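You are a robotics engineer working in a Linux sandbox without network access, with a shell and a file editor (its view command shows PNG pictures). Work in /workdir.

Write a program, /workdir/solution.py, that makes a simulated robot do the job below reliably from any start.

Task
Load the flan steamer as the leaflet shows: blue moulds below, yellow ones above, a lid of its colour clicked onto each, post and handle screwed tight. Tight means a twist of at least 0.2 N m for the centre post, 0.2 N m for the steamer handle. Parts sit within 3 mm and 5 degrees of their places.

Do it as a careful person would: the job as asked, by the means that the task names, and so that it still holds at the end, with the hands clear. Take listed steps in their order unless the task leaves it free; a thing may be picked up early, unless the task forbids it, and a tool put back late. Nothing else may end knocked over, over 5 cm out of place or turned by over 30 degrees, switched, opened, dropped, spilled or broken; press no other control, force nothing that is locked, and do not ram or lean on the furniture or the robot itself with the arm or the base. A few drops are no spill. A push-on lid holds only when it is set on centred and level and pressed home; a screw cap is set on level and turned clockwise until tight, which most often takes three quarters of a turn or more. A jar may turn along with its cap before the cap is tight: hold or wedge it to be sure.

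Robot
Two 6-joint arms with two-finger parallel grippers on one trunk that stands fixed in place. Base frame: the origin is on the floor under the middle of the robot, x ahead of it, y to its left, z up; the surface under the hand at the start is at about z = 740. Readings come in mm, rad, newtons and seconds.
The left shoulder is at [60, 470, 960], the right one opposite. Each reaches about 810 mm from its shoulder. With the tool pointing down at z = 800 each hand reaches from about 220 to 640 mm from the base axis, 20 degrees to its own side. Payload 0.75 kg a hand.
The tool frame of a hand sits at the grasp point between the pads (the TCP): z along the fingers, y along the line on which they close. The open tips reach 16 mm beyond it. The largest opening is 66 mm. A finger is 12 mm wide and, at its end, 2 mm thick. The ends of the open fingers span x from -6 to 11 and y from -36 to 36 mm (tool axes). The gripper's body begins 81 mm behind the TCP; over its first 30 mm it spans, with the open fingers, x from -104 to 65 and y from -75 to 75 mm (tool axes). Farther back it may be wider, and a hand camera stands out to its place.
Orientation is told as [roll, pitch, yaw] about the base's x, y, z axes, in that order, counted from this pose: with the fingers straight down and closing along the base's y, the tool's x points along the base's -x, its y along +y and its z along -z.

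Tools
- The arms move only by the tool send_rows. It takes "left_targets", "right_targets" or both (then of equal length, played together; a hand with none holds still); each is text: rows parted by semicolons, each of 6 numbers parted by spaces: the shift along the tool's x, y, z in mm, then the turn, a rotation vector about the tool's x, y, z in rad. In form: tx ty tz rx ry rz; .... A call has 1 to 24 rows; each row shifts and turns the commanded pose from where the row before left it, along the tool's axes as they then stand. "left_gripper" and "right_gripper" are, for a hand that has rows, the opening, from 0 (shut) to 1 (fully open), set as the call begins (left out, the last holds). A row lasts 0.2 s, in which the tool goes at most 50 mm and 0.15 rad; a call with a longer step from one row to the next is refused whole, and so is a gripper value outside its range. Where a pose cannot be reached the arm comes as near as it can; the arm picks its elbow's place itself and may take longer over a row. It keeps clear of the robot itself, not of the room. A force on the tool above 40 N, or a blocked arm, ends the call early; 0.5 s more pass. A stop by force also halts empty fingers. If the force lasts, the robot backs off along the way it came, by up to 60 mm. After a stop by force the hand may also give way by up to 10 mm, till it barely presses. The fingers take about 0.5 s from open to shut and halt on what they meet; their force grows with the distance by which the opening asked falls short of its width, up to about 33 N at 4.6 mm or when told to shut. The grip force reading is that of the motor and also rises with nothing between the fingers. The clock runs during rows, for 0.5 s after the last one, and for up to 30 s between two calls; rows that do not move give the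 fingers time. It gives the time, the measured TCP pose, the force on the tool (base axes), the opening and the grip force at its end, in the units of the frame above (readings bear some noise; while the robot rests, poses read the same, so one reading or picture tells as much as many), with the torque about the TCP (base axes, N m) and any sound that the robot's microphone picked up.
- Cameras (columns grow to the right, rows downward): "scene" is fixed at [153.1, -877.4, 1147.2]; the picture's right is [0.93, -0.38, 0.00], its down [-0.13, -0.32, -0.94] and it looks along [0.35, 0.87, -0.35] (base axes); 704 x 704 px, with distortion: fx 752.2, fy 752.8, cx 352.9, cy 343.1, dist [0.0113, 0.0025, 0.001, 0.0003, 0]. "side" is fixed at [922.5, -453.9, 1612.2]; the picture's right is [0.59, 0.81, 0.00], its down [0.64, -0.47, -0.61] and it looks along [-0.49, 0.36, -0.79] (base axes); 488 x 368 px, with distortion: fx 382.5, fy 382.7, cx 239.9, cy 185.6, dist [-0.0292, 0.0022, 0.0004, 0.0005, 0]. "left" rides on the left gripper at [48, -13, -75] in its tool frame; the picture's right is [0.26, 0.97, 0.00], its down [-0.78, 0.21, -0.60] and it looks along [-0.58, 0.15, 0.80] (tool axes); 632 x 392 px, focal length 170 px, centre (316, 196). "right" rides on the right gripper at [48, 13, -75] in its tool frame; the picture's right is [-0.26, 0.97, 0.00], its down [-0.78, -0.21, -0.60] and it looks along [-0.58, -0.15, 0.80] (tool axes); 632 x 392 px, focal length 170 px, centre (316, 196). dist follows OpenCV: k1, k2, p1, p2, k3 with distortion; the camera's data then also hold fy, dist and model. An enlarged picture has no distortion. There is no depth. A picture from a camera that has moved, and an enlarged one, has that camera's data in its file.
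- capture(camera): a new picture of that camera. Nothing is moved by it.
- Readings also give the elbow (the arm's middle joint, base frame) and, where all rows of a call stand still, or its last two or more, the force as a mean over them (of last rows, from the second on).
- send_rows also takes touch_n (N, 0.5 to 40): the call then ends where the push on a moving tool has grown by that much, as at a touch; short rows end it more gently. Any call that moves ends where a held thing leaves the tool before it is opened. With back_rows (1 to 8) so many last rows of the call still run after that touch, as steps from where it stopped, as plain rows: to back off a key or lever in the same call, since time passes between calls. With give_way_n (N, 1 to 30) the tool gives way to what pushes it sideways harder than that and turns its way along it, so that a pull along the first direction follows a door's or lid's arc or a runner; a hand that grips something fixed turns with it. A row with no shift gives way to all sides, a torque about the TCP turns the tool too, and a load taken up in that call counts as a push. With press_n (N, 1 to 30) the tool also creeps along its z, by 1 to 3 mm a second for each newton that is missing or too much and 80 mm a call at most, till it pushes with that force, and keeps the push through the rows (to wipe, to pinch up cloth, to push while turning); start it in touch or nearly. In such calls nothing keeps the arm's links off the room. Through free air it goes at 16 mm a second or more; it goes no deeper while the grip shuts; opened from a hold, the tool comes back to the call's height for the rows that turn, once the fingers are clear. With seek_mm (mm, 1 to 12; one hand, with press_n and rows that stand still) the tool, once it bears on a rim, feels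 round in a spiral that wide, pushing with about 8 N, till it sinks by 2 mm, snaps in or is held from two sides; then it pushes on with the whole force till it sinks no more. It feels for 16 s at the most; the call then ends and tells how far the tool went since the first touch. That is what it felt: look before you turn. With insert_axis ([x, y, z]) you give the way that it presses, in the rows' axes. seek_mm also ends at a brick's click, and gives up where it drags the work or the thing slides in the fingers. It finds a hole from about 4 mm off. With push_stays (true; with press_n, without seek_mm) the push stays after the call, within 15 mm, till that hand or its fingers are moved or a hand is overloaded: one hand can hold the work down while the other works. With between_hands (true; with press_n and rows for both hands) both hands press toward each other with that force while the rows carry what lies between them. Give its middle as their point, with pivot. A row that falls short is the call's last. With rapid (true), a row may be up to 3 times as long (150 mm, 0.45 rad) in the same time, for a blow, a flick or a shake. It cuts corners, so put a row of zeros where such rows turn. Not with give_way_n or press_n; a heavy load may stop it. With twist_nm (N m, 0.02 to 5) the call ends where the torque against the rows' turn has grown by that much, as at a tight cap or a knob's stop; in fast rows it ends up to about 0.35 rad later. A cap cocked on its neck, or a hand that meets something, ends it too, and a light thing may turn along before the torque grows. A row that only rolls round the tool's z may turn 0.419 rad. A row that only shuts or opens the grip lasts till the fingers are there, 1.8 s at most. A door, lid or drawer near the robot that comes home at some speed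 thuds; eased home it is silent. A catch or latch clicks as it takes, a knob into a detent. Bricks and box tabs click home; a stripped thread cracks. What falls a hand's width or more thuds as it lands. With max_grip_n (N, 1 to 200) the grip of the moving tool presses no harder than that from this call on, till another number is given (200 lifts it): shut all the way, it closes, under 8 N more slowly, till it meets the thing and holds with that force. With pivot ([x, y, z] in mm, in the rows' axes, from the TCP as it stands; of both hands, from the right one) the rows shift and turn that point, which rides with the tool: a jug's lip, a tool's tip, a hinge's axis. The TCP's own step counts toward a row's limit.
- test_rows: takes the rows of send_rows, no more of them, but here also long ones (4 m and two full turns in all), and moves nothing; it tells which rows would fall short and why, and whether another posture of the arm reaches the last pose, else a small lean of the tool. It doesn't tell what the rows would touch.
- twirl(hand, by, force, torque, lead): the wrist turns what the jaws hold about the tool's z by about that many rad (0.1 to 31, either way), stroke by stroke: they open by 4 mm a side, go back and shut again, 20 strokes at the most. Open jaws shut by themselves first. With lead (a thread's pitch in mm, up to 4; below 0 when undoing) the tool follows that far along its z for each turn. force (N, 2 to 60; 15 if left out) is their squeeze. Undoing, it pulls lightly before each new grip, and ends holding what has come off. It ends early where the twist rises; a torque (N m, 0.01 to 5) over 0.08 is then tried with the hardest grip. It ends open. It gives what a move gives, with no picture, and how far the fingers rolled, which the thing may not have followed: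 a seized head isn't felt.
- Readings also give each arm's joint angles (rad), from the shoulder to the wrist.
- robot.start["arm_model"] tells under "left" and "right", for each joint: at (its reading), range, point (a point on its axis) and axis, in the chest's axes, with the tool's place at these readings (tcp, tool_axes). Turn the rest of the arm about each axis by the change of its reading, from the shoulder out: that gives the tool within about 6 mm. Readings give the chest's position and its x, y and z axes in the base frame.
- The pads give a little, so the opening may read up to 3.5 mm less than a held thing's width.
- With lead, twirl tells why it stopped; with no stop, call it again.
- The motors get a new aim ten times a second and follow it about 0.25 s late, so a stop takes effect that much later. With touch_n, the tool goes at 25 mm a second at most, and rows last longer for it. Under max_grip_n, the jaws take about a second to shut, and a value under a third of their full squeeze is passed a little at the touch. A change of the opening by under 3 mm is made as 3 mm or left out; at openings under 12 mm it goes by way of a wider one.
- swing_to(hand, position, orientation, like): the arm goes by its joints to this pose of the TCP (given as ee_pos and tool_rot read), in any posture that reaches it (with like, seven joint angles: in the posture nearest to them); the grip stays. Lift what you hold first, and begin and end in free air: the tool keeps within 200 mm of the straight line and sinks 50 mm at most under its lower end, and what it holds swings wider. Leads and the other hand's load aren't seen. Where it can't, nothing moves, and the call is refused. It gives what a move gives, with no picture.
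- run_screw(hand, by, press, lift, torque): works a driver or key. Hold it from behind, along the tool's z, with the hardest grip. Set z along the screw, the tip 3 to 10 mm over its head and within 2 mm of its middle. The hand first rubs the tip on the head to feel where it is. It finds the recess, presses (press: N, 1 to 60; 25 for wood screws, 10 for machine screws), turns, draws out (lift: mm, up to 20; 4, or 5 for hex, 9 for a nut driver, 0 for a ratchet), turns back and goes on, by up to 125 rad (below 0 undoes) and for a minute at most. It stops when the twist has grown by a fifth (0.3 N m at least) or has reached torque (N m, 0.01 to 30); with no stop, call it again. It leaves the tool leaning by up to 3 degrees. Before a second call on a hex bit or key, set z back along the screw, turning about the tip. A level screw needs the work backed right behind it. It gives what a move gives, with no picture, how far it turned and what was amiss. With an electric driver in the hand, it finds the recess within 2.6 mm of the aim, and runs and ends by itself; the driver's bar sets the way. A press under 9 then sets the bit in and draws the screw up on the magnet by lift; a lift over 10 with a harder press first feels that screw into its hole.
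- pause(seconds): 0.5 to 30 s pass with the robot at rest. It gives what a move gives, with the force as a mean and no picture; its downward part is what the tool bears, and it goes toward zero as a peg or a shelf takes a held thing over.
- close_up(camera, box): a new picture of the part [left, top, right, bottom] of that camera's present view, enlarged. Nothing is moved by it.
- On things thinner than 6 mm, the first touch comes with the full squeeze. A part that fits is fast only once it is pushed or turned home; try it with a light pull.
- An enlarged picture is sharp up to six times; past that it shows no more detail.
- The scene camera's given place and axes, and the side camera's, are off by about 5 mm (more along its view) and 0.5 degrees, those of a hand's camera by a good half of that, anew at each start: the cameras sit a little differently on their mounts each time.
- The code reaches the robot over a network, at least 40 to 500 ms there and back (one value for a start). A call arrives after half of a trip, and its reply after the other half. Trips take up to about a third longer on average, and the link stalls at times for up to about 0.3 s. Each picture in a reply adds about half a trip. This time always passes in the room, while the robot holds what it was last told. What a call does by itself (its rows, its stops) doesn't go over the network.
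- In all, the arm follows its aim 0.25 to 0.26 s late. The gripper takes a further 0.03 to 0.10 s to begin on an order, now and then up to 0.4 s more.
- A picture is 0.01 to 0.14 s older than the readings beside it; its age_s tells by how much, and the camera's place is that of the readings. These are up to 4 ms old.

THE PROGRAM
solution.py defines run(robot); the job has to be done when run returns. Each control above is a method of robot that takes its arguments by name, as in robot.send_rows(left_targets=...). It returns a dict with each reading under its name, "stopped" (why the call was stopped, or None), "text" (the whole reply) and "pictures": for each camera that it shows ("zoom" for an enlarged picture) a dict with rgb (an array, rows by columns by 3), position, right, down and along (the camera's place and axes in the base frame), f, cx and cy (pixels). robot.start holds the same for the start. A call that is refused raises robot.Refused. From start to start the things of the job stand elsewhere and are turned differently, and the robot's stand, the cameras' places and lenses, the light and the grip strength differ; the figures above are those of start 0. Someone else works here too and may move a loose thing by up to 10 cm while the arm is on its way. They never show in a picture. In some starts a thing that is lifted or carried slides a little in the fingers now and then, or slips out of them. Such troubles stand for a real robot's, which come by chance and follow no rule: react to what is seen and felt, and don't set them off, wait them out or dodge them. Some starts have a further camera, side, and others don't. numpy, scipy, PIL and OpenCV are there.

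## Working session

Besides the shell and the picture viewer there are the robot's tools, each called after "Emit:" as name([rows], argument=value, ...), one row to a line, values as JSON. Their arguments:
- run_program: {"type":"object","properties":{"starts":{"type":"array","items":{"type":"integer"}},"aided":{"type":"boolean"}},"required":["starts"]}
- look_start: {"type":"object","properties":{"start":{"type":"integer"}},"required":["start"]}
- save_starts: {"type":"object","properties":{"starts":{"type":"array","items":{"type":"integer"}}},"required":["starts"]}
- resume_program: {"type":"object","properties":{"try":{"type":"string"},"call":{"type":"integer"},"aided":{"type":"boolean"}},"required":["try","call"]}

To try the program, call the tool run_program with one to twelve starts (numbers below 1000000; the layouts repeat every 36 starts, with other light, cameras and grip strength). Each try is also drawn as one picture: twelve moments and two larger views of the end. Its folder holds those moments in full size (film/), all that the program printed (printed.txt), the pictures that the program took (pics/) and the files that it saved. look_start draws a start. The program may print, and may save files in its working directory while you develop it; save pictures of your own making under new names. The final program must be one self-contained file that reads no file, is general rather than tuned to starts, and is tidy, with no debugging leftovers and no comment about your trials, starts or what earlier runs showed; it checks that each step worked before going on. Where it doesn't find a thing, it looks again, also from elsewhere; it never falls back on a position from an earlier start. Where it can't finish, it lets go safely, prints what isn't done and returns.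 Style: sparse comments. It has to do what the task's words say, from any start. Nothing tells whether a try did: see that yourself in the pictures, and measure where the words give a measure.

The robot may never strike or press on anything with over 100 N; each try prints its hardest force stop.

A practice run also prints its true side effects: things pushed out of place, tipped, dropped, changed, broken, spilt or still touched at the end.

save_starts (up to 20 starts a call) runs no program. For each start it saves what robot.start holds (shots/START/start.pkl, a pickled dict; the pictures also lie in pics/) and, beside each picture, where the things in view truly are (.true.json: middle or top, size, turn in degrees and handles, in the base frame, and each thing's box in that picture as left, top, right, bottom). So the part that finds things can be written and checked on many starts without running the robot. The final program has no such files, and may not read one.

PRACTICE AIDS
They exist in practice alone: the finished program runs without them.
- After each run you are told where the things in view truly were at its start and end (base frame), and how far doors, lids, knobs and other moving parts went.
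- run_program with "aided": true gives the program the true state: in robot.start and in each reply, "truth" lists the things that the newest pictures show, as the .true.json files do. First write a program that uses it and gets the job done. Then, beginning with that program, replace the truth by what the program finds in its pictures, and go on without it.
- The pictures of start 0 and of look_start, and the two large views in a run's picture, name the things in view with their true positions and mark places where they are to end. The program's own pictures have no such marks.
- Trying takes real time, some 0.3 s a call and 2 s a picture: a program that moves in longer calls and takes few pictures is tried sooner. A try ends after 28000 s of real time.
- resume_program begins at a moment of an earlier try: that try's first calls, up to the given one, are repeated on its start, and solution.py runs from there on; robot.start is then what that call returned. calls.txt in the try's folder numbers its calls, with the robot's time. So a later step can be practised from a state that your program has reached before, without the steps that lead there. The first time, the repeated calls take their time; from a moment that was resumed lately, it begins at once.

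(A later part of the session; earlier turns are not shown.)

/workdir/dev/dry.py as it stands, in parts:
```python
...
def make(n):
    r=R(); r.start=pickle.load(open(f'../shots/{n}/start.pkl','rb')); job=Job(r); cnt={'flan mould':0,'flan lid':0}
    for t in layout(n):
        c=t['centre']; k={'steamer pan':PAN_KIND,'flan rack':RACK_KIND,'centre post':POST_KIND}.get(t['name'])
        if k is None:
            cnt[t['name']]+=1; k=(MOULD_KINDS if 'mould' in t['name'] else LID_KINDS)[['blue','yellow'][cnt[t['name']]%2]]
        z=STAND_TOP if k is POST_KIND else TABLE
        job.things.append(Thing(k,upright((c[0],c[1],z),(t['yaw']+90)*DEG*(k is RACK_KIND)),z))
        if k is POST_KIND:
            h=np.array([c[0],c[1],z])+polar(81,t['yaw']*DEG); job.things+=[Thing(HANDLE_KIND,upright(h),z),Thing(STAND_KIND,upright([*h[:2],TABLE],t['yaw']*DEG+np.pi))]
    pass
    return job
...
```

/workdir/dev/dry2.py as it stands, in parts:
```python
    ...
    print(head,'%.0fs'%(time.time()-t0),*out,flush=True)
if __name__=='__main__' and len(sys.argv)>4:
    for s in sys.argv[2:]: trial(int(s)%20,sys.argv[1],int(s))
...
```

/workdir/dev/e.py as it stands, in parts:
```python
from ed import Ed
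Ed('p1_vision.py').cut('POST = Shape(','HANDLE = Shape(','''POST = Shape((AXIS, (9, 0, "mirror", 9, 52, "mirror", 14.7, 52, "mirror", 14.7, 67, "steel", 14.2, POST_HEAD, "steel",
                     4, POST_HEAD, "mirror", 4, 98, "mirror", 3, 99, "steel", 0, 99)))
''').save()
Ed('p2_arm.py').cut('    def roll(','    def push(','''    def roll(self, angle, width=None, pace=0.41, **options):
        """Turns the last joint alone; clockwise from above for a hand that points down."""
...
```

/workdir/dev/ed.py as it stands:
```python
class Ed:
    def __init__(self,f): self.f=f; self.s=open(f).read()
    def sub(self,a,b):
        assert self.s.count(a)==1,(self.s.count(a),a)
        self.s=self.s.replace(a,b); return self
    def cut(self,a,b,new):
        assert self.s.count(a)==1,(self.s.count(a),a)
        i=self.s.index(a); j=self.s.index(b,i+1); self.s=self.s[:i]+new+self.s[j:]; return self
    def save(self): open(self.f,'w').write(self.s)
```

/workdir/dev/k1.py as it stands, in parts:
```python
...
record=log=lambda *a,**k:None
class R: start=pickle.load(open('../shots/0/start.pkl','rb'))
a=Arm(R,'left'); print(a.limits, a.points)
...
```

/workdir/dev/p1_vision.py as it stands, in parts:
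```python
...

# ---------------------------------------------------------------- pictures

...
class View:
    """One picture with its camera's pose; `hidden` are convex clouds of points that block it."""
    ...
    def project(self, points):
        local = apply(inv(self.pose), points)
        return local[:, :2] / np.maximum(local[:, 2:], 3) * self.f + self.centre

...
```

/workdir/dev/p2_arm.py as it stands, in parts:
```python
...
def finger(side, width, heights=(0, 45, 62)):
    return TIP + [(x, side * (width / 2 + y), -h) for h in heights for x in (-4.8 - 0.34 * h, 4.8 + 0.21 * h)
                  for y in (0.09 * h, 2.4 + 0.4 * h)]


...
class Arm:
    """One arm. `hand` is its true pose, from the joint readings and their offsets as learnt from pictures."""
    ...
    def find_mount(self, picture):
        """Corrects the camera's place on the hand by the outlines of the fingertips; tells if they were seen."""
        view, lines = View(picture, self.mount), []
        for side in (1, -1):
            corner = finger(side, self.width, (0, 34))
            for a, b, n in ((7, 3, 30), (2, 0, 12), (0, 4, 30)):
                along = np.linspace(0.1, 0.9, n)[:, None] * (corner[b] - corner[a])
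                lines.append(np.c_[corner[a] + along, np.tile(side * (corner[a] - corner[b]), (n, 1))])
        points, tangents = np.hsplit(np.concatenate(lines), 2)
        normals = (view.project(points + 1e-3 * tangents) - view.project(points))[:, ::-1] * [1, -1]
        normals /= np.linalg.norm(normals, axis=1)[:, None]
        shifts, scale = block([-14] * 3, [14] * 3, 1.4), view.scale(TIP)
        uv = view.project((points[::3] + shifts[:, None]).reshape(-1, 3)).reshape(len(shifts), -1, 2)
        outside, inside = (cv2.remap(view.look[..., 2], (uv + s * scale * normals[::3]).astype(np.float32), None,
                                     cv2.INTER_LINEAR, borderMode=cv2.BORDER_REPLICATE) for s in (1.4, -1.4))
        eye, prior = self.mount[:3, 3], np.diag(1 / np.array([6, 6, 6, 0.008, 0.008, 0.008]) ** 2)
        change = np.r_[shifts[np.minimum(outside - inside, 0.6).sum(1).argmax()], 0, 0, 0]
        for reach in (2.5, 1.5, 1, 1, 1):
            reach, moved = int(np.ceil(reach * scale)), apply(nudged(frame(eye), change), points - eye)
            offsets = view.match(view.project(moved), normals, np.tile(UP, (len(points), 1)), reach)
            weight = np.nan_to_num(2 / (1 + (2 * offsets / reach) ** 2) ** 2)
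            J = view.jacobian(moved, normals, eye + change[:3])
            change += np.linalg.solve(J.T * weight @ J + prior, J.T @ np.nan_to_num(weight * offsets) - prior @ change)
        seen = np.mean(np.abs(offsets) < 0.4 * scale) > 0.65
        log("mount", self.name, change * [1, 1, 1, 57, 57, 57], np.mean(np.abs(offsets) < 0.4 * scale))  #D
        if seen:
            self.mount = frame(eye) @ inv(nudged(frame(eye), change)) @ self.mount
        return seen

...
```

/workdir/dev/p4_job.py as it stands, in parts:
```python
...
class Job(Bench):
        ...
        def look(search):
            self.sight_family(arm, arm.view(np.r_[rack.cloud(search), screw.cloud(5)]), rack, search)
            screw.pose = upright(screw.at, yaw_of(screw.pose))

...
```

View /workdir/dev/m.png

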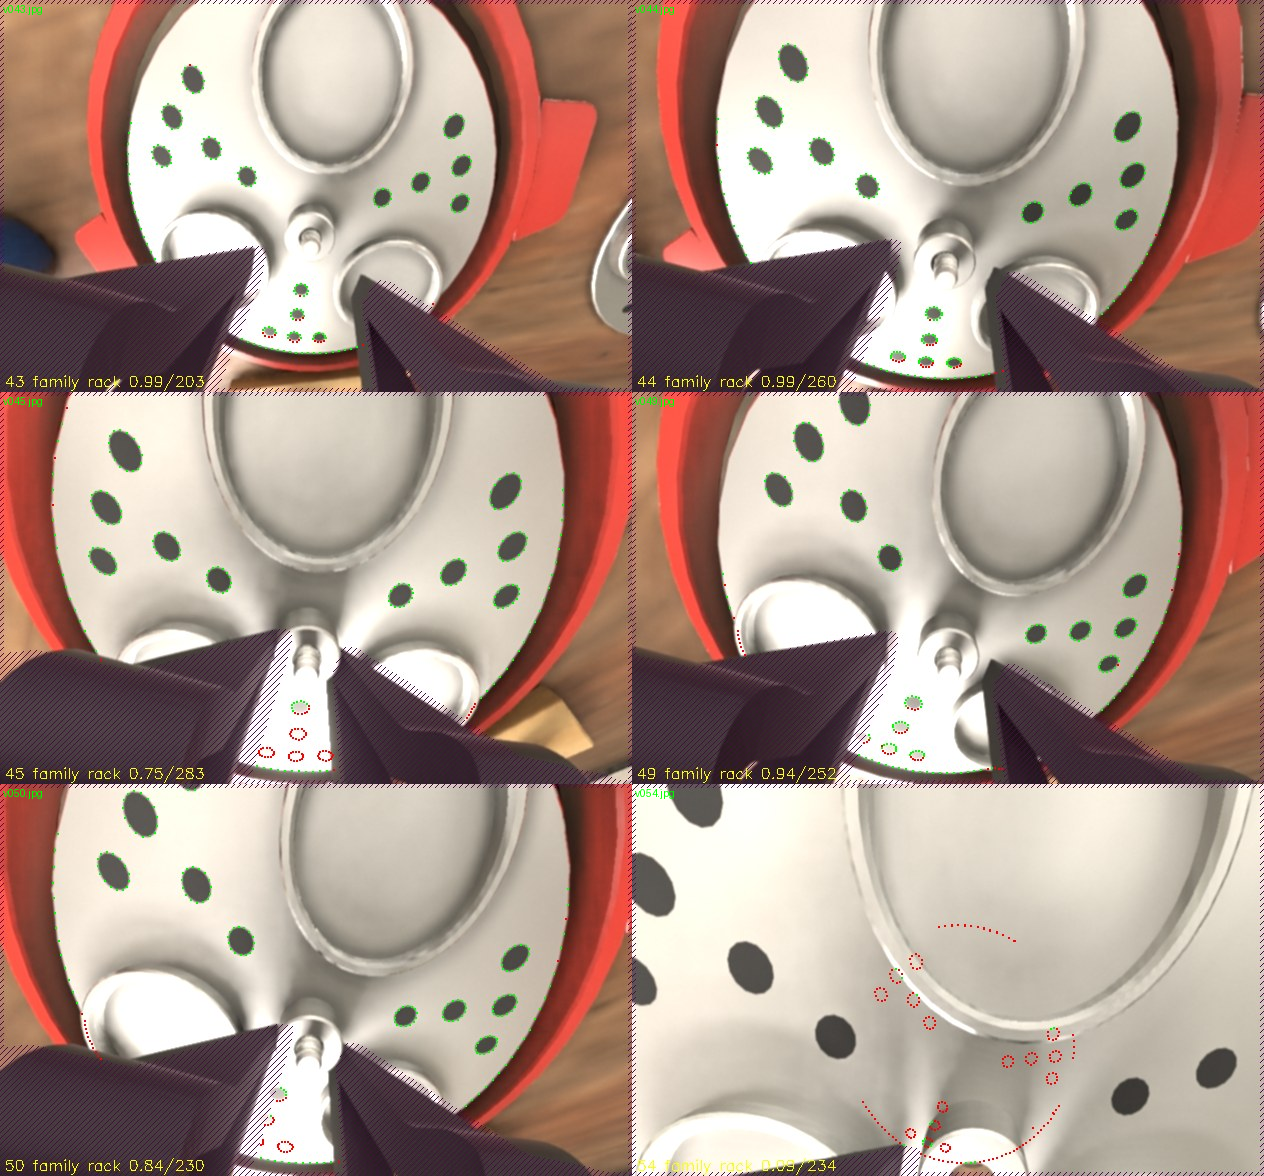

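```bash
cd /workdir/runs; grep -H "^mount" 02[367]_start*/log.txt | cut -c1-120; head -30 027_start78/log.txt | cut -c1-200
```

```text
023_start0/log.txt:mount left [ 5.3 -2.2 -5.4  0.2  0.2 -0.1] 0.96
023_start0/log.txt:mount right [-0.3  0.2 -3.6  0.   0.2 -0.1] 0.97
023_start11/log.txt:mount left [ 1.6 -3.5 -0.6  0.1 -0.   0.1] 1.0
023_start11/log.txt:mount right [-3.4  0.   7.1 -0.2 -0.   0.1] 0.99
023_start14/log.txt:mount left [-4.9  2.8  6.4  0.  -0.1  0.2] 0.86
023_start14/log.txt:mount right [-4.2  2.3 -5.8 -0.1 -0.1  1.5] 0.88
023_start17/log.txt:mount left [ 0.6 -1.1 -2.9 -0.2 -0.1  0.2] 0.99
023_start17/log.txt:mount right [ 2.5  1.9 -8.3 -0.  -0.1 -0.2] 0.98
023_start3/log.txt:mount left [-2.8 -0.8  2.7  0.1 -0.1  0.1] 0.96
023_start3/log.txt:mount right [ 2.6  1.5 -3.2  0.1 -0.2  0. ] 1.0
023_start5/log.txt:mount left [ 1.6 -1.7 -5.2  0.1  0.  -0.1] 0.97
023_start5/log.txt:mount right [ 0.5  0.6  1.8  0.1  0.  -0. ] 0.97
023_start6/log.txt:mount left [ 1.1 -0.3 -1.6 -0.   0.  -0.1] 1.0
023_start6/log.txt:mount right [ 2.4  0.7 -5.2  0.1  0.2  0. ] 0.99
023_start7/log.txt:mount left [ 0.3 -1.7  2.7  0.   0.  -0.1] 1.0
023_start7/log.txt:mount right [-4.3  1.1  3.1  0.3  0.1 -0.3] 1.0
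023_start8/log.txt:mount left [-1.4 -0.3  1.   0.  -0.1 -0. ] 0.99
023_start8/log.txt:mount right [ 0.2  0.4 -2.2 -0.  -0.   0.2] 0.99
023_start9/log.txt:mount left [ 3.5 -1.  -3.9  0.1 -0.3 -0.1] 1.0
023_start9/log.txt:mount right [-1.2  1.6  2.2 -0.1  0.1 -0.1] 0.99
026_start42/log.txt:mount left [-2.5  2.7  4.4  0.1 -0.1  0. ] 0.99
026_start42/log.txt:mount right [ 1.3 -0.3 -2.2 -0.1 -0.1  0.1] 0.98
026_start46/log.txt:mount left [ 1.5 -0.9 -4.8  0.1  0.2 -0. ] 1.0
026_start46/log.txt:mount right [ 1.7 -3.5 -0.6  0.1 -0.  -0.2] 0.99
026_start48/log.txt:mount left [ 3.3 -2.9 -5.6 -0.1 -0.2 -0. ] 0.99
026_start48/log.txt:mount right [ 0.7  2.7 -1.8  0.4 -0.1 -0.1] 1.0
026_start49/log.txt:mount left [ 5.2 -1.6 -5.6  0.1  0.3  0.1] 0.97
026_start49/log.txt:mount right [ 3.1 -0.1  1.5 -0.   0.2  0.1] 0.97
026_start51/log.txt:mount left [ 1.5  2.   3.3 -0.3  0.3 -0.1] 1.0
026_start51/log.txt:mount right [-1.5 -2.5  1.4  0.3 -0.  -0.2] 0.99
026_start52/log.txt:mount left [-2.   3.   1.8  0.1 -0.  -0. ] 0.99
026_start52/log.txt:mount right [ 1.  -1.4 -0.9  0.1  0.1  0.1] 0.99
026_start54/log.txt:mount left [-1.5 -0.1 -2.4 -0.1  0.3 -0.1] 0.85
026_start54/log.txt:mount right [ 1.1  3.3 -8.4 -0.  -0.1  1.2] 0.88
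026_start55/log.txt:mount left [ 1.4  0.  -0.6  0.2  0.  -0.2] 0.92
026_start55/log.txt:mount right [ 2.8  2.8 -8.2 -0.1  0.2  0.8] 0.9
027_start73/log.txt:mount left [-3.4  0.2  6.6  0.1  0.1 -0. ] 0.99
027_start73/log.txt:mount right [ 1.1 -1.4  1.2 -0.  -0.2  0.1] 0.94
027_start74/log.txt:mount left [-2.2  0.4  5.5  0.1  0.  -0.1] 1.0
027_start74/log.txt:mount right [ 0.1 -0.4  3.4  0.1  0.   0.1] 1.0
027_start76/log.txt:mount left [ 3.  -1.1 -0.9 -0.3 -0.3 -0.1] 0.99
027_start76/log.txt:mount right [-0.   0.9  5.6 -0.   0.1 -0. ] 0.97
027_start78/log.txt:mount left [  4.5   2.1 -14.2  -0.1  -0.    1.4] 0.86
027_start78/log.txt:mount right [ 1.9 -1.1 -0.9  0.2 -0.2  0.3] 0.95
027_start82/log.txt:mount left [0.4 1.6 1.9 0.2 0.1 0. ] 0.99
027_start82/log.txt:mount right [-2.7 -1.8  3.3  0.1  0.3 -0. ] 0.99
027_start85/log.txt:mount left [-0.6 -1.4 -3.3  0.  -0.  -0.3] 0.88
027_start85/log.txt:mount right [ 2.2 -0.6 -3.9  0.1 -0.1  0.1] 0.97
027_start87/log.txt:mount left [-1.9 -1.2  1.4  0.1 -0.1 -0.1] 0.99
027_start87/log.txt:mount right [ 0.9  3.8 -3.2  0.2  0.1 -0.2] 0.94
027_start88/log.txt:mount left [-0.7 -0.4 -0.2 -0.  -0.4 -0.3] 1.0
027_start88/log.txt:mount right [ 0.9  0.3 -2.6  0.1  0.  -0.1] 1.0
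mount left [  4.5   2.1 -14.2  -0.1  -0.    1.4] 0.86
mount right [ 1.9 -1.1 -0.9  0.2 -0.2  0.3] 0.95
  move r 11 [-0.2 -1.   3.2] dq [-2. -6. -6. -2.  5. -2.] by [-1192.  -642.   859.     0.  -239.  -886.] F [-2.7, 1.8, -2.2]
  move l 7 [ 2.3 -0.7 -1.4] dq [-2. 10. -9. -0.  2.  1.] by [ -294.    66.   107.     5.  -405. -1076.] F [-4.8, 4.7, -1.7]
  v001 pan | [439.   59.2 731.7] lean 3.3 yaw 0.0 sh 0.77 n 358
  v002 pan | [448.2  83.1 739. ] lean 0.4 yaw -0.0 sh 0.76 n 358
  move l 3 [-0.3  1.9  0.2] dq [-5. -1.  0.  5.  5. -3.] by [-173.  193. -229.   51.   21.    0.] F [-7.8, 4.3, -3.0]
  v003 found rack 0.09 | [717.7 321.4 739. ] lean 1.1 yaw 7.2 sh 0.15 n 327
  v004 found rack 0.87 | [485.8 322.1 744. ] lean 0.8 yaw 29.2 sh 0.95 n 139
  v005 found yellow lid 0.90 | [651.2 488.  736. ] lean 0.3 yaw -1.0 sh 0.99 n 67
  v006 found yellow mould 0.15 | [708.9 216.  742.7] lean 0.4 yaw -0.1 sh 0.27 n 267
  v007 found yellow lid 0.17 | [727.2 355.6 737.8] lean 1.2 yaw 0.1 sh 0.23 n 112
  v008 found blue mould 0.99 | [554.7 504.8 739.3] lean 0.1 yaw -0.3 sh 0.99 n 76
  v009 found blue mould 0.81 | [442.7 -94.8 741. ] lean 0.3 yaw -7.2 sh 0.81 n 159
  v010 found blue mould 0.19 | [709.9 215.4 740.3] lean 0.4 yaw -0.1 sh 0.30 n 245
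  v011 found handle 0.02 | [694.1 218.6 758.2] lean 1.3 yaw -0.3 sh 0.32 n 88
  v012 found handle 0.88 | [592.5  25.3 753.6] lean 0.6 yaw 3.5 sh 0.88 n 73
  v013 post by stand 0.45 | [590.5 105.2 752.8] lean 0.1 yaw 0.9 sh 0.94 n 110
  move l 5 [ 0.2 -0.3  0.3] dq [ 2.  3. -4. -2.  4. -2.] by [ -49. -668.  837.    0. -170.    0.] F [4.3, -3.5, 1.2]
  v014 found yellow mould 1.00 | [319.8 352.7 737.9] lean 1.4 yaw 0.2 sh 1.00 n 140
  v015 found yellow lid 0.33 | [337.9 542.  738.8] lean 0.8 yaw -0.0 sh 1.00 n 24
  v016 found blue lid 0.97 | [434.2 554.1 739.2] lean 0.2 yaw 0.3 sh 1.00 n 77
  move l 5 [-2.8  1.2 -0.4] dq [ -8.  -9.   8.   1.   1. -10.] by [-696. -307.  290.    8.   15.  -27.] F [3.2, -1.4, 0.5]
  v017 found yellow lid 0.88 | [347.2 550.  741.5] lean 2.4 yaw 0.4 sh 0.92 n 104
  v018 found blue lid 0.80 | [444.8 562.7 740.5] lean 0.8 yaw -1.0 sh 1.00 n 89
  move l 6 [-0.2 -1.5 -0.1] dq [ 5. -2.  3. -5. -2. 10.] by [  53.  778. -821.  -11.   43.   53.] F [-6.8, -0.7, -2.5]
  v019 found rack 0.03 | [468.8 762.4 739. ] lean 0.1 yaw -11.8 sh 0.03 n 315
  v020 found rack 0.98 | [508.  328.8 742. ] lean 1.1 yaw 28.4 sh 1.00 n 109
  v021 found yellow lid 0.75 | [670.  489.8 741.2] lean 0.9 yaw -0.5 sh 1.00 n 85
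  v022 found yellow lid 0.14 | [730.8 333.4 741.8] lean 0.8 yaw -0.2 sh 0.21 n 84
```

```bash
cd /workdir/runs; ls 027_start78 | head -20; ls 027_start78/pics | head; cat 027_start78/pics/000_left.json | head -40
```

```text
calls.txt
film
film.png
fits.pkl
log.txt
pics
printed.txt
records.pkl
solution.py
state107.pkl
state111.pkl
state121.pkl
state131.pkl
state141.pkl
state51.pkl
state74.pkl
state89.pkl
v001.jpg
v002.jpg
v003.jpg
000_left.json
000_left.png
000_right.json
000_right.png
000_scene.json
000_scene.png
000_side.json
000_side.png
006_left.json
006_left.png
{"position": [218.7, 100.1, 1150.4], "right": [-0.25, 0.968, 0.02], "down": [0.782, 0.1897, 0.5938], "along": [0.571, 0.1642, -0.8044], "f": 170.2, "cx": 316.0, "cy": 196.0, "age_s": 0.039}
```

Emit:
save_starts(starts=[78,54,55,85,87,108,109,110,111,112,113,114,115,116,117,118,119,120,121,122])

```text
shots/78: start.pkl, pics/000_scene.true.json, pics/000_right.true.json, pics/000_left.true.json, pics/000_side.true.json
shots/54: start.pkl, pics/000_scene.true.json, pics/000_right.true.json, pics/000_left.true.json, pics/000_side.true.json
shots/55: start.pkl, pics/000_scene.true.json, pics/000_right.true.json, pics/000_left.true.json, pics/000_side.true.json
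shots/85: start.pkl, pics/000_scene.true.json, pics/000_right.true.json, pics/000_left.true.json, pics/000_side.true.json
shots/87: start.pkl, pics/000_scene.true.json, pics/000_right.true.json, pics/000_left.true.json, pics/000_side.true.json
shots/108: start.pkl, pics/000_scene.true.json, pics/000_right.true.json, pics/000_left.true.json, pics/000_side.true.json
shots/109: start.pkl, pics/000_scene.true.json, pics/000_right.true.json, pics/000_left.true.json, pics/000_side.true.json
shots/110: start.pkl, pics/000_scene.true.json, pics/000_right.true.json, pics/000_left.true.json, pics/000_side.true.json
shots/111: start.pkl, pics/000_scene.true.json, pics/000_right.true.json, pics/000_left.true.json, pics/000_side.true.json
shots/112: start.pkl, pics/000_scene.true.json, pics/000_right.true.json, pics/000_left.true.json, pics/000_side.true.json
shots/113: start.pkl, pics/000_scene.true.json, pics/000_right.true.json, pics/000_left.true.json, pics/000_side.true.json
shots/114: start.pkl, pics/000_scene.true.json, pics/000_right.true.json, pics/000_left.true.json, pics/000_side.true.json
shots/115: start.pkl, pics/000_scene.true.json, pics/000_right.true.json, pics/000_left.true.json, pics/000_side.true.json
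shots/116: start.pkl, pics/000_scene.true.json, pics/000_right.true.json, pics/000_left.true.json, pics/000_side.true.json
shots/117: start.pkl, pics/000_scene.true.json, pics/000_right.true.json, pics/000_left.true.json, pics/000_side.true.json
shots/118: start.pkl, pics/000_scene.true.json, pics/000_right.true.json, pics/000_left.true.json, pics/000_side.true.json
shots/119: start.pkl, pics/000_scene.true.json, pics/000_right.true.json, pics/000_left.true.json, pics/000_side.true.json
shots/120: start.pkl, pics/000_scene.true.json, pics/000_right.true.json, pics/000_left.true.json, pics/000_side.true.json
shots/121: start.pkl, pics/000_scene.true.json, pics/000_right.true.json, pics/000_left.true.json, pics/000_side.true.json
shots/122: start.pkl, pics/000_scene.true.json, pics/000_right.true.json, pics/000_left.true.json, pics/000_side.true.json
```

```bash
cd /workdir/dev; cat > mt.py <<'EOF'
import sys,pickle,glob,os
for f in ('p1_vision.py','p2_arm.py'): exec(open(f).read())
from PIL import Image
np.set_printoptions(linewidth=220, suppress=True, precision=1)
record=show=mark=lambda *a,**k:None
OUT=[]
def log(*a,**k): OUT.append(a)
class R: pass
def load(n,name):
    r=R(); r.start=pickle.load(open(f'../shots/{n}/start.pkl','rb')); return Arm(r,name), r.start['pictures'][name]
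def draw(arm,pic,label):
    view=View(pic,arm.mount); S=3; im=cv2.resize(np.asarray(pic['rgb']),None,fx=S,fy=S,interpolation=cv2.INTER_CUBIC)
    im=(255*(im/255.)**0.6).astype(np.uint8)
    for side in (1,-1):
        c=finger(side,arm.width,(0,34))
        for a,b in ((7,3),(2,0),(0,4)):
            for p in view.project(c[a]+np.linspace(0,1,12)[:,None]*(c[b]-c[a])): cv2.circle(im,tuple(int(round(v)) for v in p*S+(S-1)/2),1,(0,255,0),-1)
    im=np.ascontiguousarray(im[150*S:330*S,150*S:480*S]); cv2.putText(im,label,(4,18),0,0.6,(255,255,0)); return im
if __name__=='__main__':
    if len(sys.argv)>1:
        ims=[]
        for a in sys.argv[1:]:
            arm,pic=load(a[:-1],{'l':'left','r':'right'}[a[-1]]); arm.find_mount(pic); ims.append(draw(arm,pic,a+str(OUT[-1][2:])))
        if len(ims)%2: ims.append(ims[0]*0)
        Image.fromarray(np.vstack([np.hstack(ims[k:k+2]) for k in range(0,len(ims),2)])).save('m.png')
    else:
        for n in sorted(map(int,os.listdir('../shots'))):
            for name in ('left','right'):
                arm,pic=load(n,name); arm.find_mount(pic); print(n,*OUT[-1][1:3],round(OUT[-1][3],2),end=' | ')
            print()
EOF
python mt.py; python mt.py 78l 54r 55r 14r 85l 3l
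```

```text
0 left [ 5.3 -2.2 -5.4  0.2  0.2 -0.1] 0.96 | 0 right [-0.3  0.2 -3.6  0.   0.2 -0.1] 0.97 | 
1 left [ 0.7  3.2  5.4 -0.   0.1 -0.3] 1.0 | 1 right [ 5.7  2.  -3.8  0.   0.2 -0. ] 1.0 | 
2 left [-1.9  0.8  2.2 -0.  -0.2 -0.2] 0.98 | 2 right [ 2.4  3.6  0.6 -0.2 -0.2  0.1] 1.0 | 
3 left [-2.8 -0.8  2.7  0.1 -0.1  0.1] 0.96 | 3 right [ 2.6  1.5 -3.2  0.1 -0.2  0. ] 1.0 | 
4 left [ 3.4  1.  -5.9 -0.2 -0.  -0.1] 0.97 | 4 right [ 2.8  2.  -4.7 -0.3 -0.   0.1] 0.98 | 
5 left [ 1.6 -1.7 -5.2  0.1  0.  -0.1] 0.97 | 5 right [ 0.5  0.6  1.8  0.1  0.  -0. ] 0.97 | 
6 left [ 1.1 -0.3 -1.6 -0.   0.  -0.1] 1.0 | 6 right [ 2.4  0.7 -5.2  0.1  0.2  0. ] 0.99 | 
7 left [ 0.3 -1.7  2.7  0.   0.  -0.1] 1.0 | 7 right [-4.3  1.1  3.1  0.3  0.1 -0.3] 1.0 | 
8 left [-1.4 -0.3  1.   0.  -0.1 -0. ] 0.99 | 8 right [ 0.2  0.4 -2.2 -0.  -0.   0.2] 0.99 | 
9 left [ 3.5 -1.  -3.9  0.1 -0.3 -0.1] 1.0 | 9 right [-1.2  1.6  2.2 -0.1  0.1 -0.1] 0.99 | 
10 left [ 0.9 -3.7  1.  -0.1  0.1 -0. ] 0.99 | 10 right [ 0.5 -2.2 -3.3 -0.2 -0.3  0.2] 0.99 | 
11 left [ 1.6 -3.5 -0.6  0.1 -0.   0.1] 1.0 | 11 right [-3.4  0.   7.1 -0.2 -0.   0.1] 0.99 | 
12 left [-2.7  3.   1.8  0.2  0.1 -0.3] 1.0 | 12 right [-0.7  2.1  2.5  0.1 -0.2 -0.2] 1.0 | 
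13 left [-2.9 -0.9  1.2 -0.2  0.   0.1] 0.97 | 13 right [-0.9 -0.6 -0.7 -0.  -0.3  0. ] 1.0 | 
14 left [-4.9  2.8  6.4  0.  -0.1  0.2] 0.86 | 14 right [-4.2  2.3 -5.8 -0.1 -0.1  1.5] 0.88 | 
15 left [ 2.3 -1.4 -3.2  0.   0.1  0.3] 0.94 | 15 right [ 1.9 -1.6  1.7  0.2 -0.4 -0.1] 0.94 | 
16 left [-3.1  2.   5.7 -0.  -0.2 -0.5] 0.94 | 16 right [-1.6 -0.7 -3.8 -0.  -0.2  0.1] 0.97 | 
17 left [ 0.6 -1.1 -2.9 -0.2 -0.1  0.2] 0.99 | 17 right [ 2.5  1.9 -8.3 -0.  -0.1 -0.2] 0.98 | 
18 left [ 0.1  1.5  4.3 -0.2  0.  -0. ] 0.96 | 18 right [-4.  -1.2  3.8  0.1  0.2 -0. ] 1.0 | 
19 left [-2.6  2.1  6.4  0.  -0.  -0.1] 0.98 | 19 right [-0.1  0.9 -5.7  0.1  0.3  0.1] 1.0 | 
54 left [-1.5 -0.1 -2.4 -0.1  0.3 -0.1] 0.85 | 54 right [ 1.1  3.3 -8.4 -0.  -0.1  1.2] 0.88 | 
55 left [ 1.4  0.  -0.6  0.2  0.  -0.2] 0.92 | 55 right [ 2.8  2.8 -8.2 -0.1  0.2  0.8] 0.9 | 
78 left [  4.5   2.1 -14.2  -0.1  -0.    1.4] 0.86 | 78 right [ 1.9 -1.1 -0.9  0.2 -0.2  0.3] 0.95 | 
85 left [-0.6 -1.4 -3.3  0.  -0.  -0.3] 0.88 | 85 right [ 2.2 -0.6 -3.9  0.1 -0.1  0.1] 0.97 | 
87 left [-1.9 -1.2  1.4  0.1 -0.1 -0.1] 0.99 | 87 right [ 0.9  3.8 -3.2  0.2  0.1 -0.2] 0.94 | 
108 left [-0.8  0.7  3.4 -0.   0.  -0.3] 0.99 | 108 right [ 3.  -1.6 -3.3  0.2  0.  -0. ] 0.97 | 
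109 left [ 3.8 -1.3 -3.9  0.1  0.1 -0.4] 1.0 | 109 right [-3.9 -2.   1.   0.2 -0.1 -0.1] 0.97 | 
110 left [-1.1 -0.5 -2.1 -0.2 -0.  -0.1] 0.99 | 110 right [ 2.7 -2.3 -3.7  0.   0.2  0.1] 0.96 | 
111 left [-1.7  0.5  2.   0.1  0.2  0.1] 0.71 | 111 right [-1.7 -0.6  0.6  0.2 -0.1 -0.1] 0.99 | 
112 left [ 1.   1.1 -0.8  0.  -0.1 -0.2] 0.99 | 112 right [-2.6 -0.   0.4  0.2 -0.1 -0.4] 0.99 | 
113 left [ 4.1 -2.3 -6.5 -0.1  0.3  0.1] 1.0 | 113 right [ 1.  -1.7 -0.2 -0.1  0.1 -0.1] 0.99 | 
114 left [ 1.8 -4.2 -4.   0.3  0.1 -0.2] 0.97 | 114 right [ 5.8  1.2 -6.2  0.2  0.3  0. ] 0.97 | 
115 left [-2.5  0.3  1.9 -0.2 -0.   0.1] 0.97 | 115 right [ 3.9  0.3 -1.5 -0.2  0.2 -0. ] 0.99 | 
116 left [ 2.7 -2.1  0.7 -0.  -0.1 -0.1] 0.97 | 116 right [ 0.6  1.1 -0.1  0.2 -0.2 -0.1] 1.0 | 
117 left [-3.7 -1.5  0.2  0.3 -0.2 -0.1] 0.99 | 117 right [ 1.8  0.1 -3.   0.1  0.1 -0.1] 0.99 | 
118 left [-2.2  0.4  3.1 -0.1  0.  -0. ] 0.99 | 118 right [ 2.8  3.7 -7.8 -0.  -0.2  1.1] 0.88 | 
119 left [ 3.6 -2.1 -4.3 -0.   0.3 -0.2] 0.99 | 119 right [-0.6 -1.2  2.8  0.1 -0.2 -0.3] 0.91 | 
120 left [ 2.3  1.6 -2.   0.   0.3 -0.1] 1.0 | 120 right [ 0.9  1.1 -4.   0.1 -0.1  0.2] 0.99 | 
121 left [-0.4  2.6 -2.9 -0.2 -0.1 -0.2] 0.98 | 121 right [  5.3   6.6 -12.5  -0.4   0.3   1.2] 0.85 | 
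122 left [ 3.3 -0.4 -2.3 -0.1 -0.1  0.2] 0.96 | 122 right [ 0.2  2.3  2.5 -0.1 -0.3 -0.1] 0.97 | 
```

View /workdir/dev/m.png

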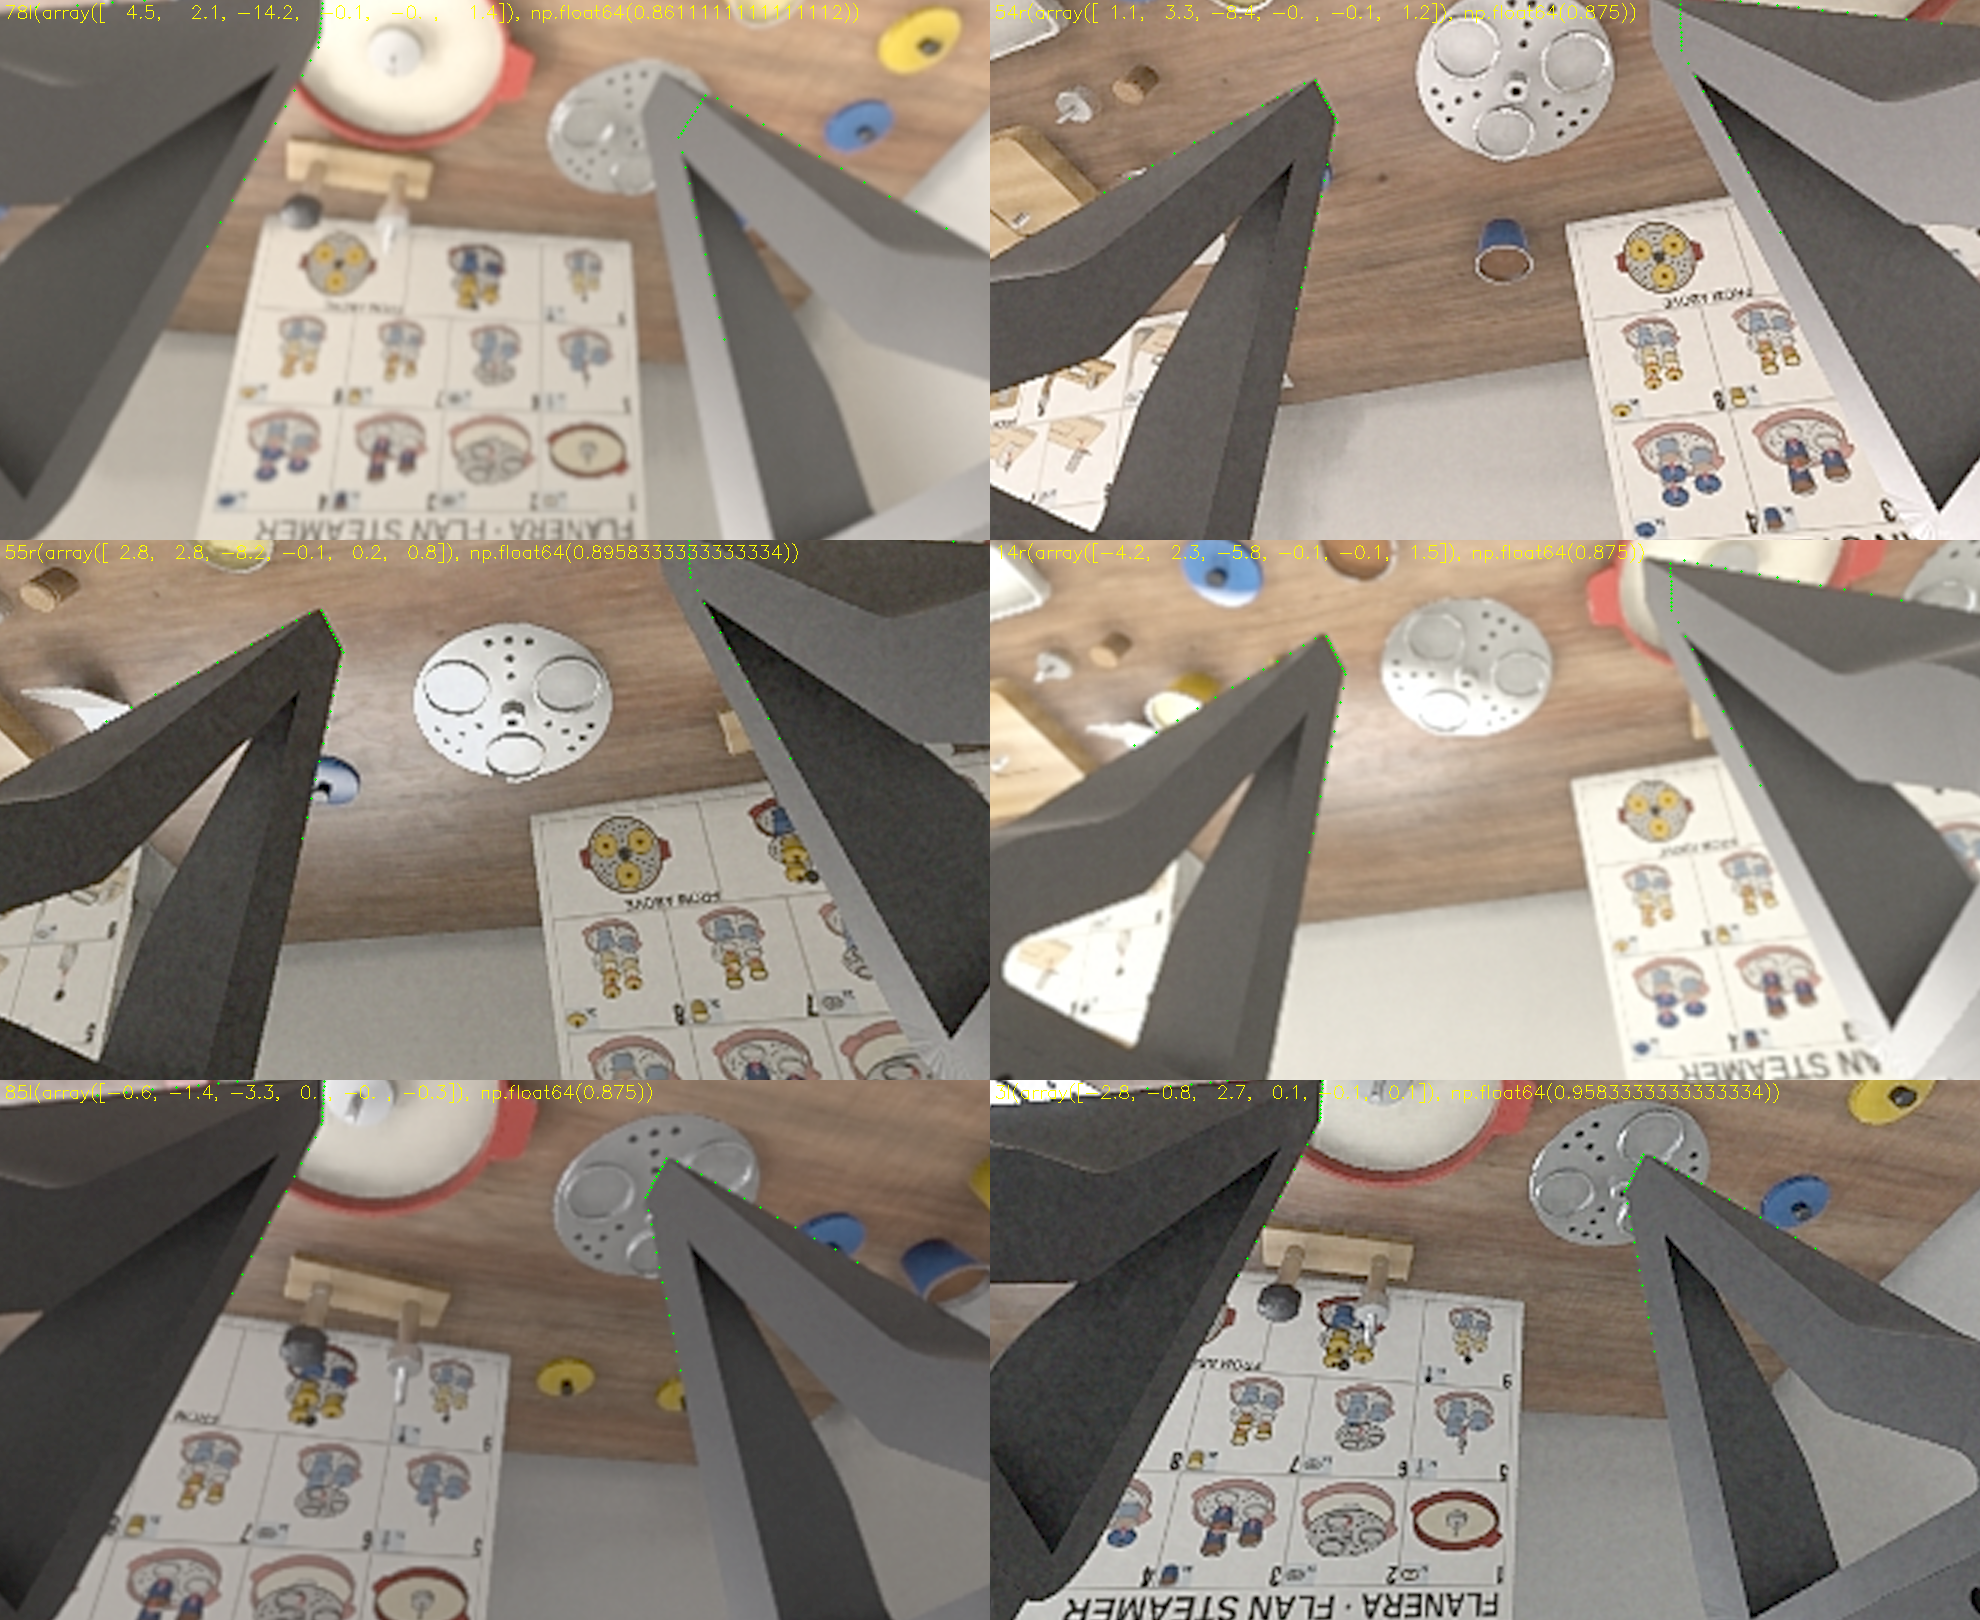

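```bash
cd /workdir/dev; python - <<'EOF'
from ed import Ed
e=Ed('p2_arm.py')
e.sub('''cv2.remap(view.look[..., 2], (uv + s * scale * normals[::3]).astype(np.float32), None,
                                     cv2.INTER_LINEAR''','''cv2.remap(view.look, (uv + s * scale * normals[::3]).astype(np.float32), None,
                                     cv2.INTER_LINEAR''')
e.sub('''        eye, prior = self.mount''','''        contrast = 2 * np.linalg.norm((outside - inside)[..., :2], axis=2) + np.maximum(outside - inside, 0)[..., 2]
        eye, prior = self.mount''')
e.sub("shifts[np.minimum(outside - inside, 0.6).sum(1).argmax()]","shifts[np.minimum(contrast, 0.45).sum(1).argmax()]")
e.save()
EOF
python mt.py
```

```text
0 left [ 5.3 -2.2 -5.4  0.2  0.2 -0.1] 0.96 | 0 right [-0.3  0.2 -3.6  0.   0.2 -0.1] 0.97 | 
1 left [ 0.7  3.2  5.4 -0.   0.1 -0.3] 1.0 | 1 right [ 5.7  2.  -3.7  0.   0.2 -0. ] 1.0 | 
2 left [-1.9  0.8  2.2 -0.  -0.2 -0.2] 0.98 | 2 right [ 2.4  3.6  0.6 -0.2 -0.2  0.1] 1.0 | 
3 left [-2.8 -0.8  2.7  0.1 -0.1  0.1] 0.96 | 3 right [ 2.6  1.5 -3.2  0.1 -0.2  0. ] 1.0 | 
4 left [ 3.4  1.  -5.9 -0.2 -0.  -0.1] 0.97 | 4 right [ 2.8  2.  -4.7 -0.3 -0.   0.1] 0.98 | 
5 left [ 1.6 -1.7 -5.2  0.1  0.  -0.1] 0.97 | 5 right [ 0.5  0.6  1.8  0.1  0.  -0. ] 0.97 | 
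6 left [ 1.1 -0.3 -1.6 -0.   0.  -0.1] 1.0 | 6 right [ 2.4  0.7 -5.2  0.1  0.2  0. ] 0.99 | 
7 left [ 0.3 -1.7  2.7  0.   0.  -0.1] 1.0 | 7 right [-4.3  1.1  3.1  0.3  0.1 -0.3] 1.0 | 
8 left [-1.4 -0.3  1.   0.  -0.1 -0.1] 0.99 | 8 right [ 0.2  0.4 -2.2 -0.  -0.   0.2] 0.99 | 
9 left [ 3.5 -0.9 -4.   0.1 -0.3 -0.1] 1.0 | 9 right [-1.2  1.6  2.2 -0.1  0.1 -0.1] 0.99 | 
10 left [ 0.9 -3.7  1.  -0.1  0.1 -0. ] 0.99 | 10 right [ 0.5 -2.2 -3.3 -0.2 -0.3  0.2] 0.99 | 
11 left [ 1.6 -3.5 -0.6  0.1 -0.   0.1] 1.0 | 11 right [-3.4  0.   7.1 -0.2 -0.   0.1] 0.99 | 
12 left [-2.7  3.   1.8  0.2  0.1 -0.3] 1.0 | 12 right [-0.7  2.1  2.5  0.1 -0.2 -0.2] 1.0 | 
13 left [-2.9 -0.9  1.2 -0.2  0.   0.1] 0.97 | 13 right [-0.9 -0.6 -0.7 -0.  -0.3  0. ] 1.0 | 
14 left [-4.9  2.8  6.3  0.  -0.1  0.2] 0.87 | 14 right [-6.3 -1.8  1.4  0.1 -0.   0.1] 0.9 | 
15 left [ 2.3 -1.4 -3.2  0.   0.1  0.3] 0.94 | 15 right [ 1.9 -1.6  1.7  0.2 -0.4 -0.1] 0.94 | 
16 left [-3.1  2.   5.8 -0.  -0.2 -0.5] 0.94 | 16 right [-1.6 -0.7 -3.8 -0.  -0.2  0.1] 0.97 | 
17 left [ 0.6 -1.1 -2.9 -0.2 -0.1  0.2] 0.99 | 17 right [ 2.5  1.9 -8.3 -0.  -0.1 -0.2] 0.98 | 
18 left [ 0.1  1.5  4.3 -0.2  0.  -0. ] 0.96 | 18 right [-4.  -1.2  3.8  0.1  0.2 -0. ] 1.0 | 
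19 left [-2.6  2.1  6.4  0.  -0.  -0.1] 0.98 | 19 right [-0.1  0.9 -5.7  0.1  0.3  0.1] 1.0 | 
54 left [-1.5 -0.1 -2.4 -0.1  0.3 -0.1] 0.85 | 54 right [-0.9 -0.7 -1.   0.3 -0.1 -0. ] 0.72 | 
55 left [ 1.4  0.  -0.6  0.2  0.  -0.2] 0.91 | 55 right [ 0.9 -1.3 -0.9  0.1  0.2 -0.3] 0.98 | 
78 left [-0.3 -1.6 -1.   0.2 -0.1 -0. ] 0.87 | 78 right [ 1.9 -1.1 -0.9  0.2 -0.2  0.3] 0.95 | 
85 left [-0.6 -1.4 -3.3  0.  -0.  -0.3] 0.88 | 85 right [ 2.3 -0.6 -3.9  0.  -0.1  0.1] 0.97 | 
87 left [-1.9 -1.2  1.4  0.1 -0.1 -0.1] 0.99 | 87 right [ 0.9  3.8 -3.2  0.2  0.1 -0.2] 0.94 | 
108 left [-0.8  0.7  3.4 -0.   0.  -0.3] 0.99 | 108 right [ 3.  -1.6 -3.3  0.2  0.  -0. ] 0.97 | 
109 left [ 3.8 -1.3 -3.9  0.1  0.1 -0.3] 1.0 | 109 right [-3.9 -2.   1.   0.2 -0.1 -0.1] 0.97 | 
110 left [-1.1 -0.5 -2.1 -0.2 -0.  -0.1] 0.99 | 110 right [ 2.7 -2.3 -3.7  0.   0.2  0.1] 0.96 | 
111 left [-1.3  0.8  0.8  0.1  0.3  0.2] 0.73 | 111 right [-1.7 -0.6  0.6  0.2 -0.1 -0.1] 0.99 | 
112 left [ 1.   1.1 -0.8  0.  -0.1 -0.2] 0.99 | 112 right [-2.6 -0.   0.4  0.2 -0.1 -0.4] 0.99 | 
113 left [ 4.1 -2.3 -6.5 -0.1  0.3  0.1] 1.0 | 113 right [ 1.  -1.7 -0.2 -0.1  0.1 -0.1] 0.99 | 
114 left [ 1.8 -4.2 -4.   0.3  0.1 -0.2] 0.97 | 114 right [ 5.8  1.2 -6.2  0.2  0.3  0. ] 0.97 | 
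115 left [-2.5  0.3  1.9 -0.2 -0.   0.1] 0.97 | 115 right [ 3.9  0.3 -1.5 -0.2  0.2 -0. ] 0.99 | 
116 left [ 2.7 -2.1  0.7 -0.  -0.1 -0.1] 0.97 | 116 right [ 0.6  1.1 -0.2  0.2 -0.1 -0.1] 1.0 | 
117 left [-3.7 -1.5  0.2  0.3 -0.2 -0.1] 0.99 | 117 right [ 1.8  0.1 -3.   0.1  0.1 -0.1] 1.0 | 
118 left [-2.2  0.4  3.1 -0.1  0.  -0. ] 0.99 | 118 right [ 0.6 -0.2 -0.2  0.3 -0.1  0. ] 0.97 | 
119 left [ 3.6 -2.1 -4.3 -0.1  0.3 -0.2] 0.99 | 119 right [-0.6 -1.2  2.8  0.1 -0.2 -0.3] 0.91 | 
120 left [ 2.3  1.6 -2.   0.   0.3 -0.1] 1.0 | 120 right [ 0.9  1.1 -4.   0.1 -0.1  0.2] 0.99 | 
121 left [-0.4  2.6 -2.9 -0.2 -0.1 -0.2] 0.98 | 121 right [ 3.2  2.5 -4.1 -0.1  0.3  0.1] 0.94 | 
122 left [ 3.3 -0.4 -2.3 -0.1 -0.1  0.2] 0.96 | 122 right [ 0.2  2.3  2.5 -0.1 -0.3 -0.1] 0.97 | 
```

```bash
cd /workdir/dev; python mt.py > o1.txt; cp p2_arm.py /tmp/p2.bak; sed -i 's/np.tile(UP, (len(points), 1)), reach)/np.tile([0.3, -0.27, 0.25], (len(points), 1)), reach)/' p2_arm.py; python mt.py > o2.txt;  cp /tmp/p2.bak p2_arm.py; sed -i 's/np.tile(UP, (len(points), 1)), reach)/0 * points, reach)/' p2_arm.py; python mt.py > o3.txt; python - <<'EOF'
import re,numpy as np
def rd(f):
    return {(m[0],m[1]):(np.array(m[2].split(),float),float(m[3])) for m in re.findall(r'(\d+) (left|right) \[(.*?)\] ([\d.]+)',open(f).read())}
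a,b,c=map(rd,('o1.txt','o2.txt','o3.txt'))
for k in a:
    if min(a[k][1],b[k][1],c[k][1])<0.93 or np.abs(a[k][0]-c[k][0]).max()>0.4 or np.abs(a[k][0]-b[k][0]).max()>0.4: print(k,a[k],b[k][0][:3],b[k][1],c[k][0][:3],c[k][1])
print([np.mean([v[1] for v in d.values()]) for d in (a,b,c)])
EOF
```

```text
('5', 'right') (array([ 0.5,  0.6,  1.8,  0.1,  0. , -0. ]), 0.97) [0.5 0.7 1.8] 0.9 [0.5 0.6 1.8] 0.97
('14', 'left') (array([-4.9,  2.8,  6.3,  0. , -0.1,  0.2]), 0.87) [-4.9  2.7  6.4] 0.95 [-4.9  2.7  6.4] 0.94
('14', 'right') (array([-6.3, -1.8,  1.4,  0.1, -0. ,  0.1]), 0.9) [-6.3 -2.   1.4] 0.95 [-6.3 -2.   1.4] 0.94
('54', 'left') (array([-1.5, -0.1, -2.4, -0.1,  0.3, -0.1]), 0.85) [-1.6 -0.3 -2.3] 0.97 [-1.6 -0.3 -2.3] 0.97
('54', 'right') (array([-0.9, -0.7, -1. ,  0.3, -0.1, -0. ]), 0.72) [-0.9 -0.9 -1. ] 0.97 [-0.9 -0.9 -1.1] 0.97
('55', 'left') (array([ 1.4,  0. , -0.6,  0.2,  0. , -0.2]), 0.91) [ 1.3 -0.2 -0.5] 0.97 [ 1.3 -0.1 -0.6] 0.96
('78', 'left') (array([-0.3, -1.6, -1. ,  0.2, -0.1, -0. ]), 0.87) [-0.6 -2.  -0.9] 0.96 [-0.5 -1.9 -0.9] 0.98
('85', 'left') (array([-0.6, -1.4, -3.3,  0. , -0. , -0.3]), 0.88) [-0.7 -1.6 -3.2] 0.91 [-0.7 -1.6 -3.2] 0.94
('111', 'left') (array([-1.3,  0.8,  0.8,  0.1,  0.3,  0.2]), 0.73) [-1.1  0.8  0.3] 0.91 [-1.1  0.9  0.3] 0.91
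('118', 'right') (array([ 0.6, -0.2, -0.2,  0.3, -0.1,  0. ]), 0.97) [ 0.7 -0.2 -0.2] 0.92 [ 0.6 -0.2 -0.2] 0.97
('119', 'right') (array([-0.6, -1.2,  2.8,  0.1, -0.2, -0.3]), 0.91) [-0.7 -1.   2.7] 0.9 [-0.6 -1.2  2.8] 0.92
[np.float64(0.9664999999999999), np.float64(0.976875), np.float64(0.9796250000000001)]
```

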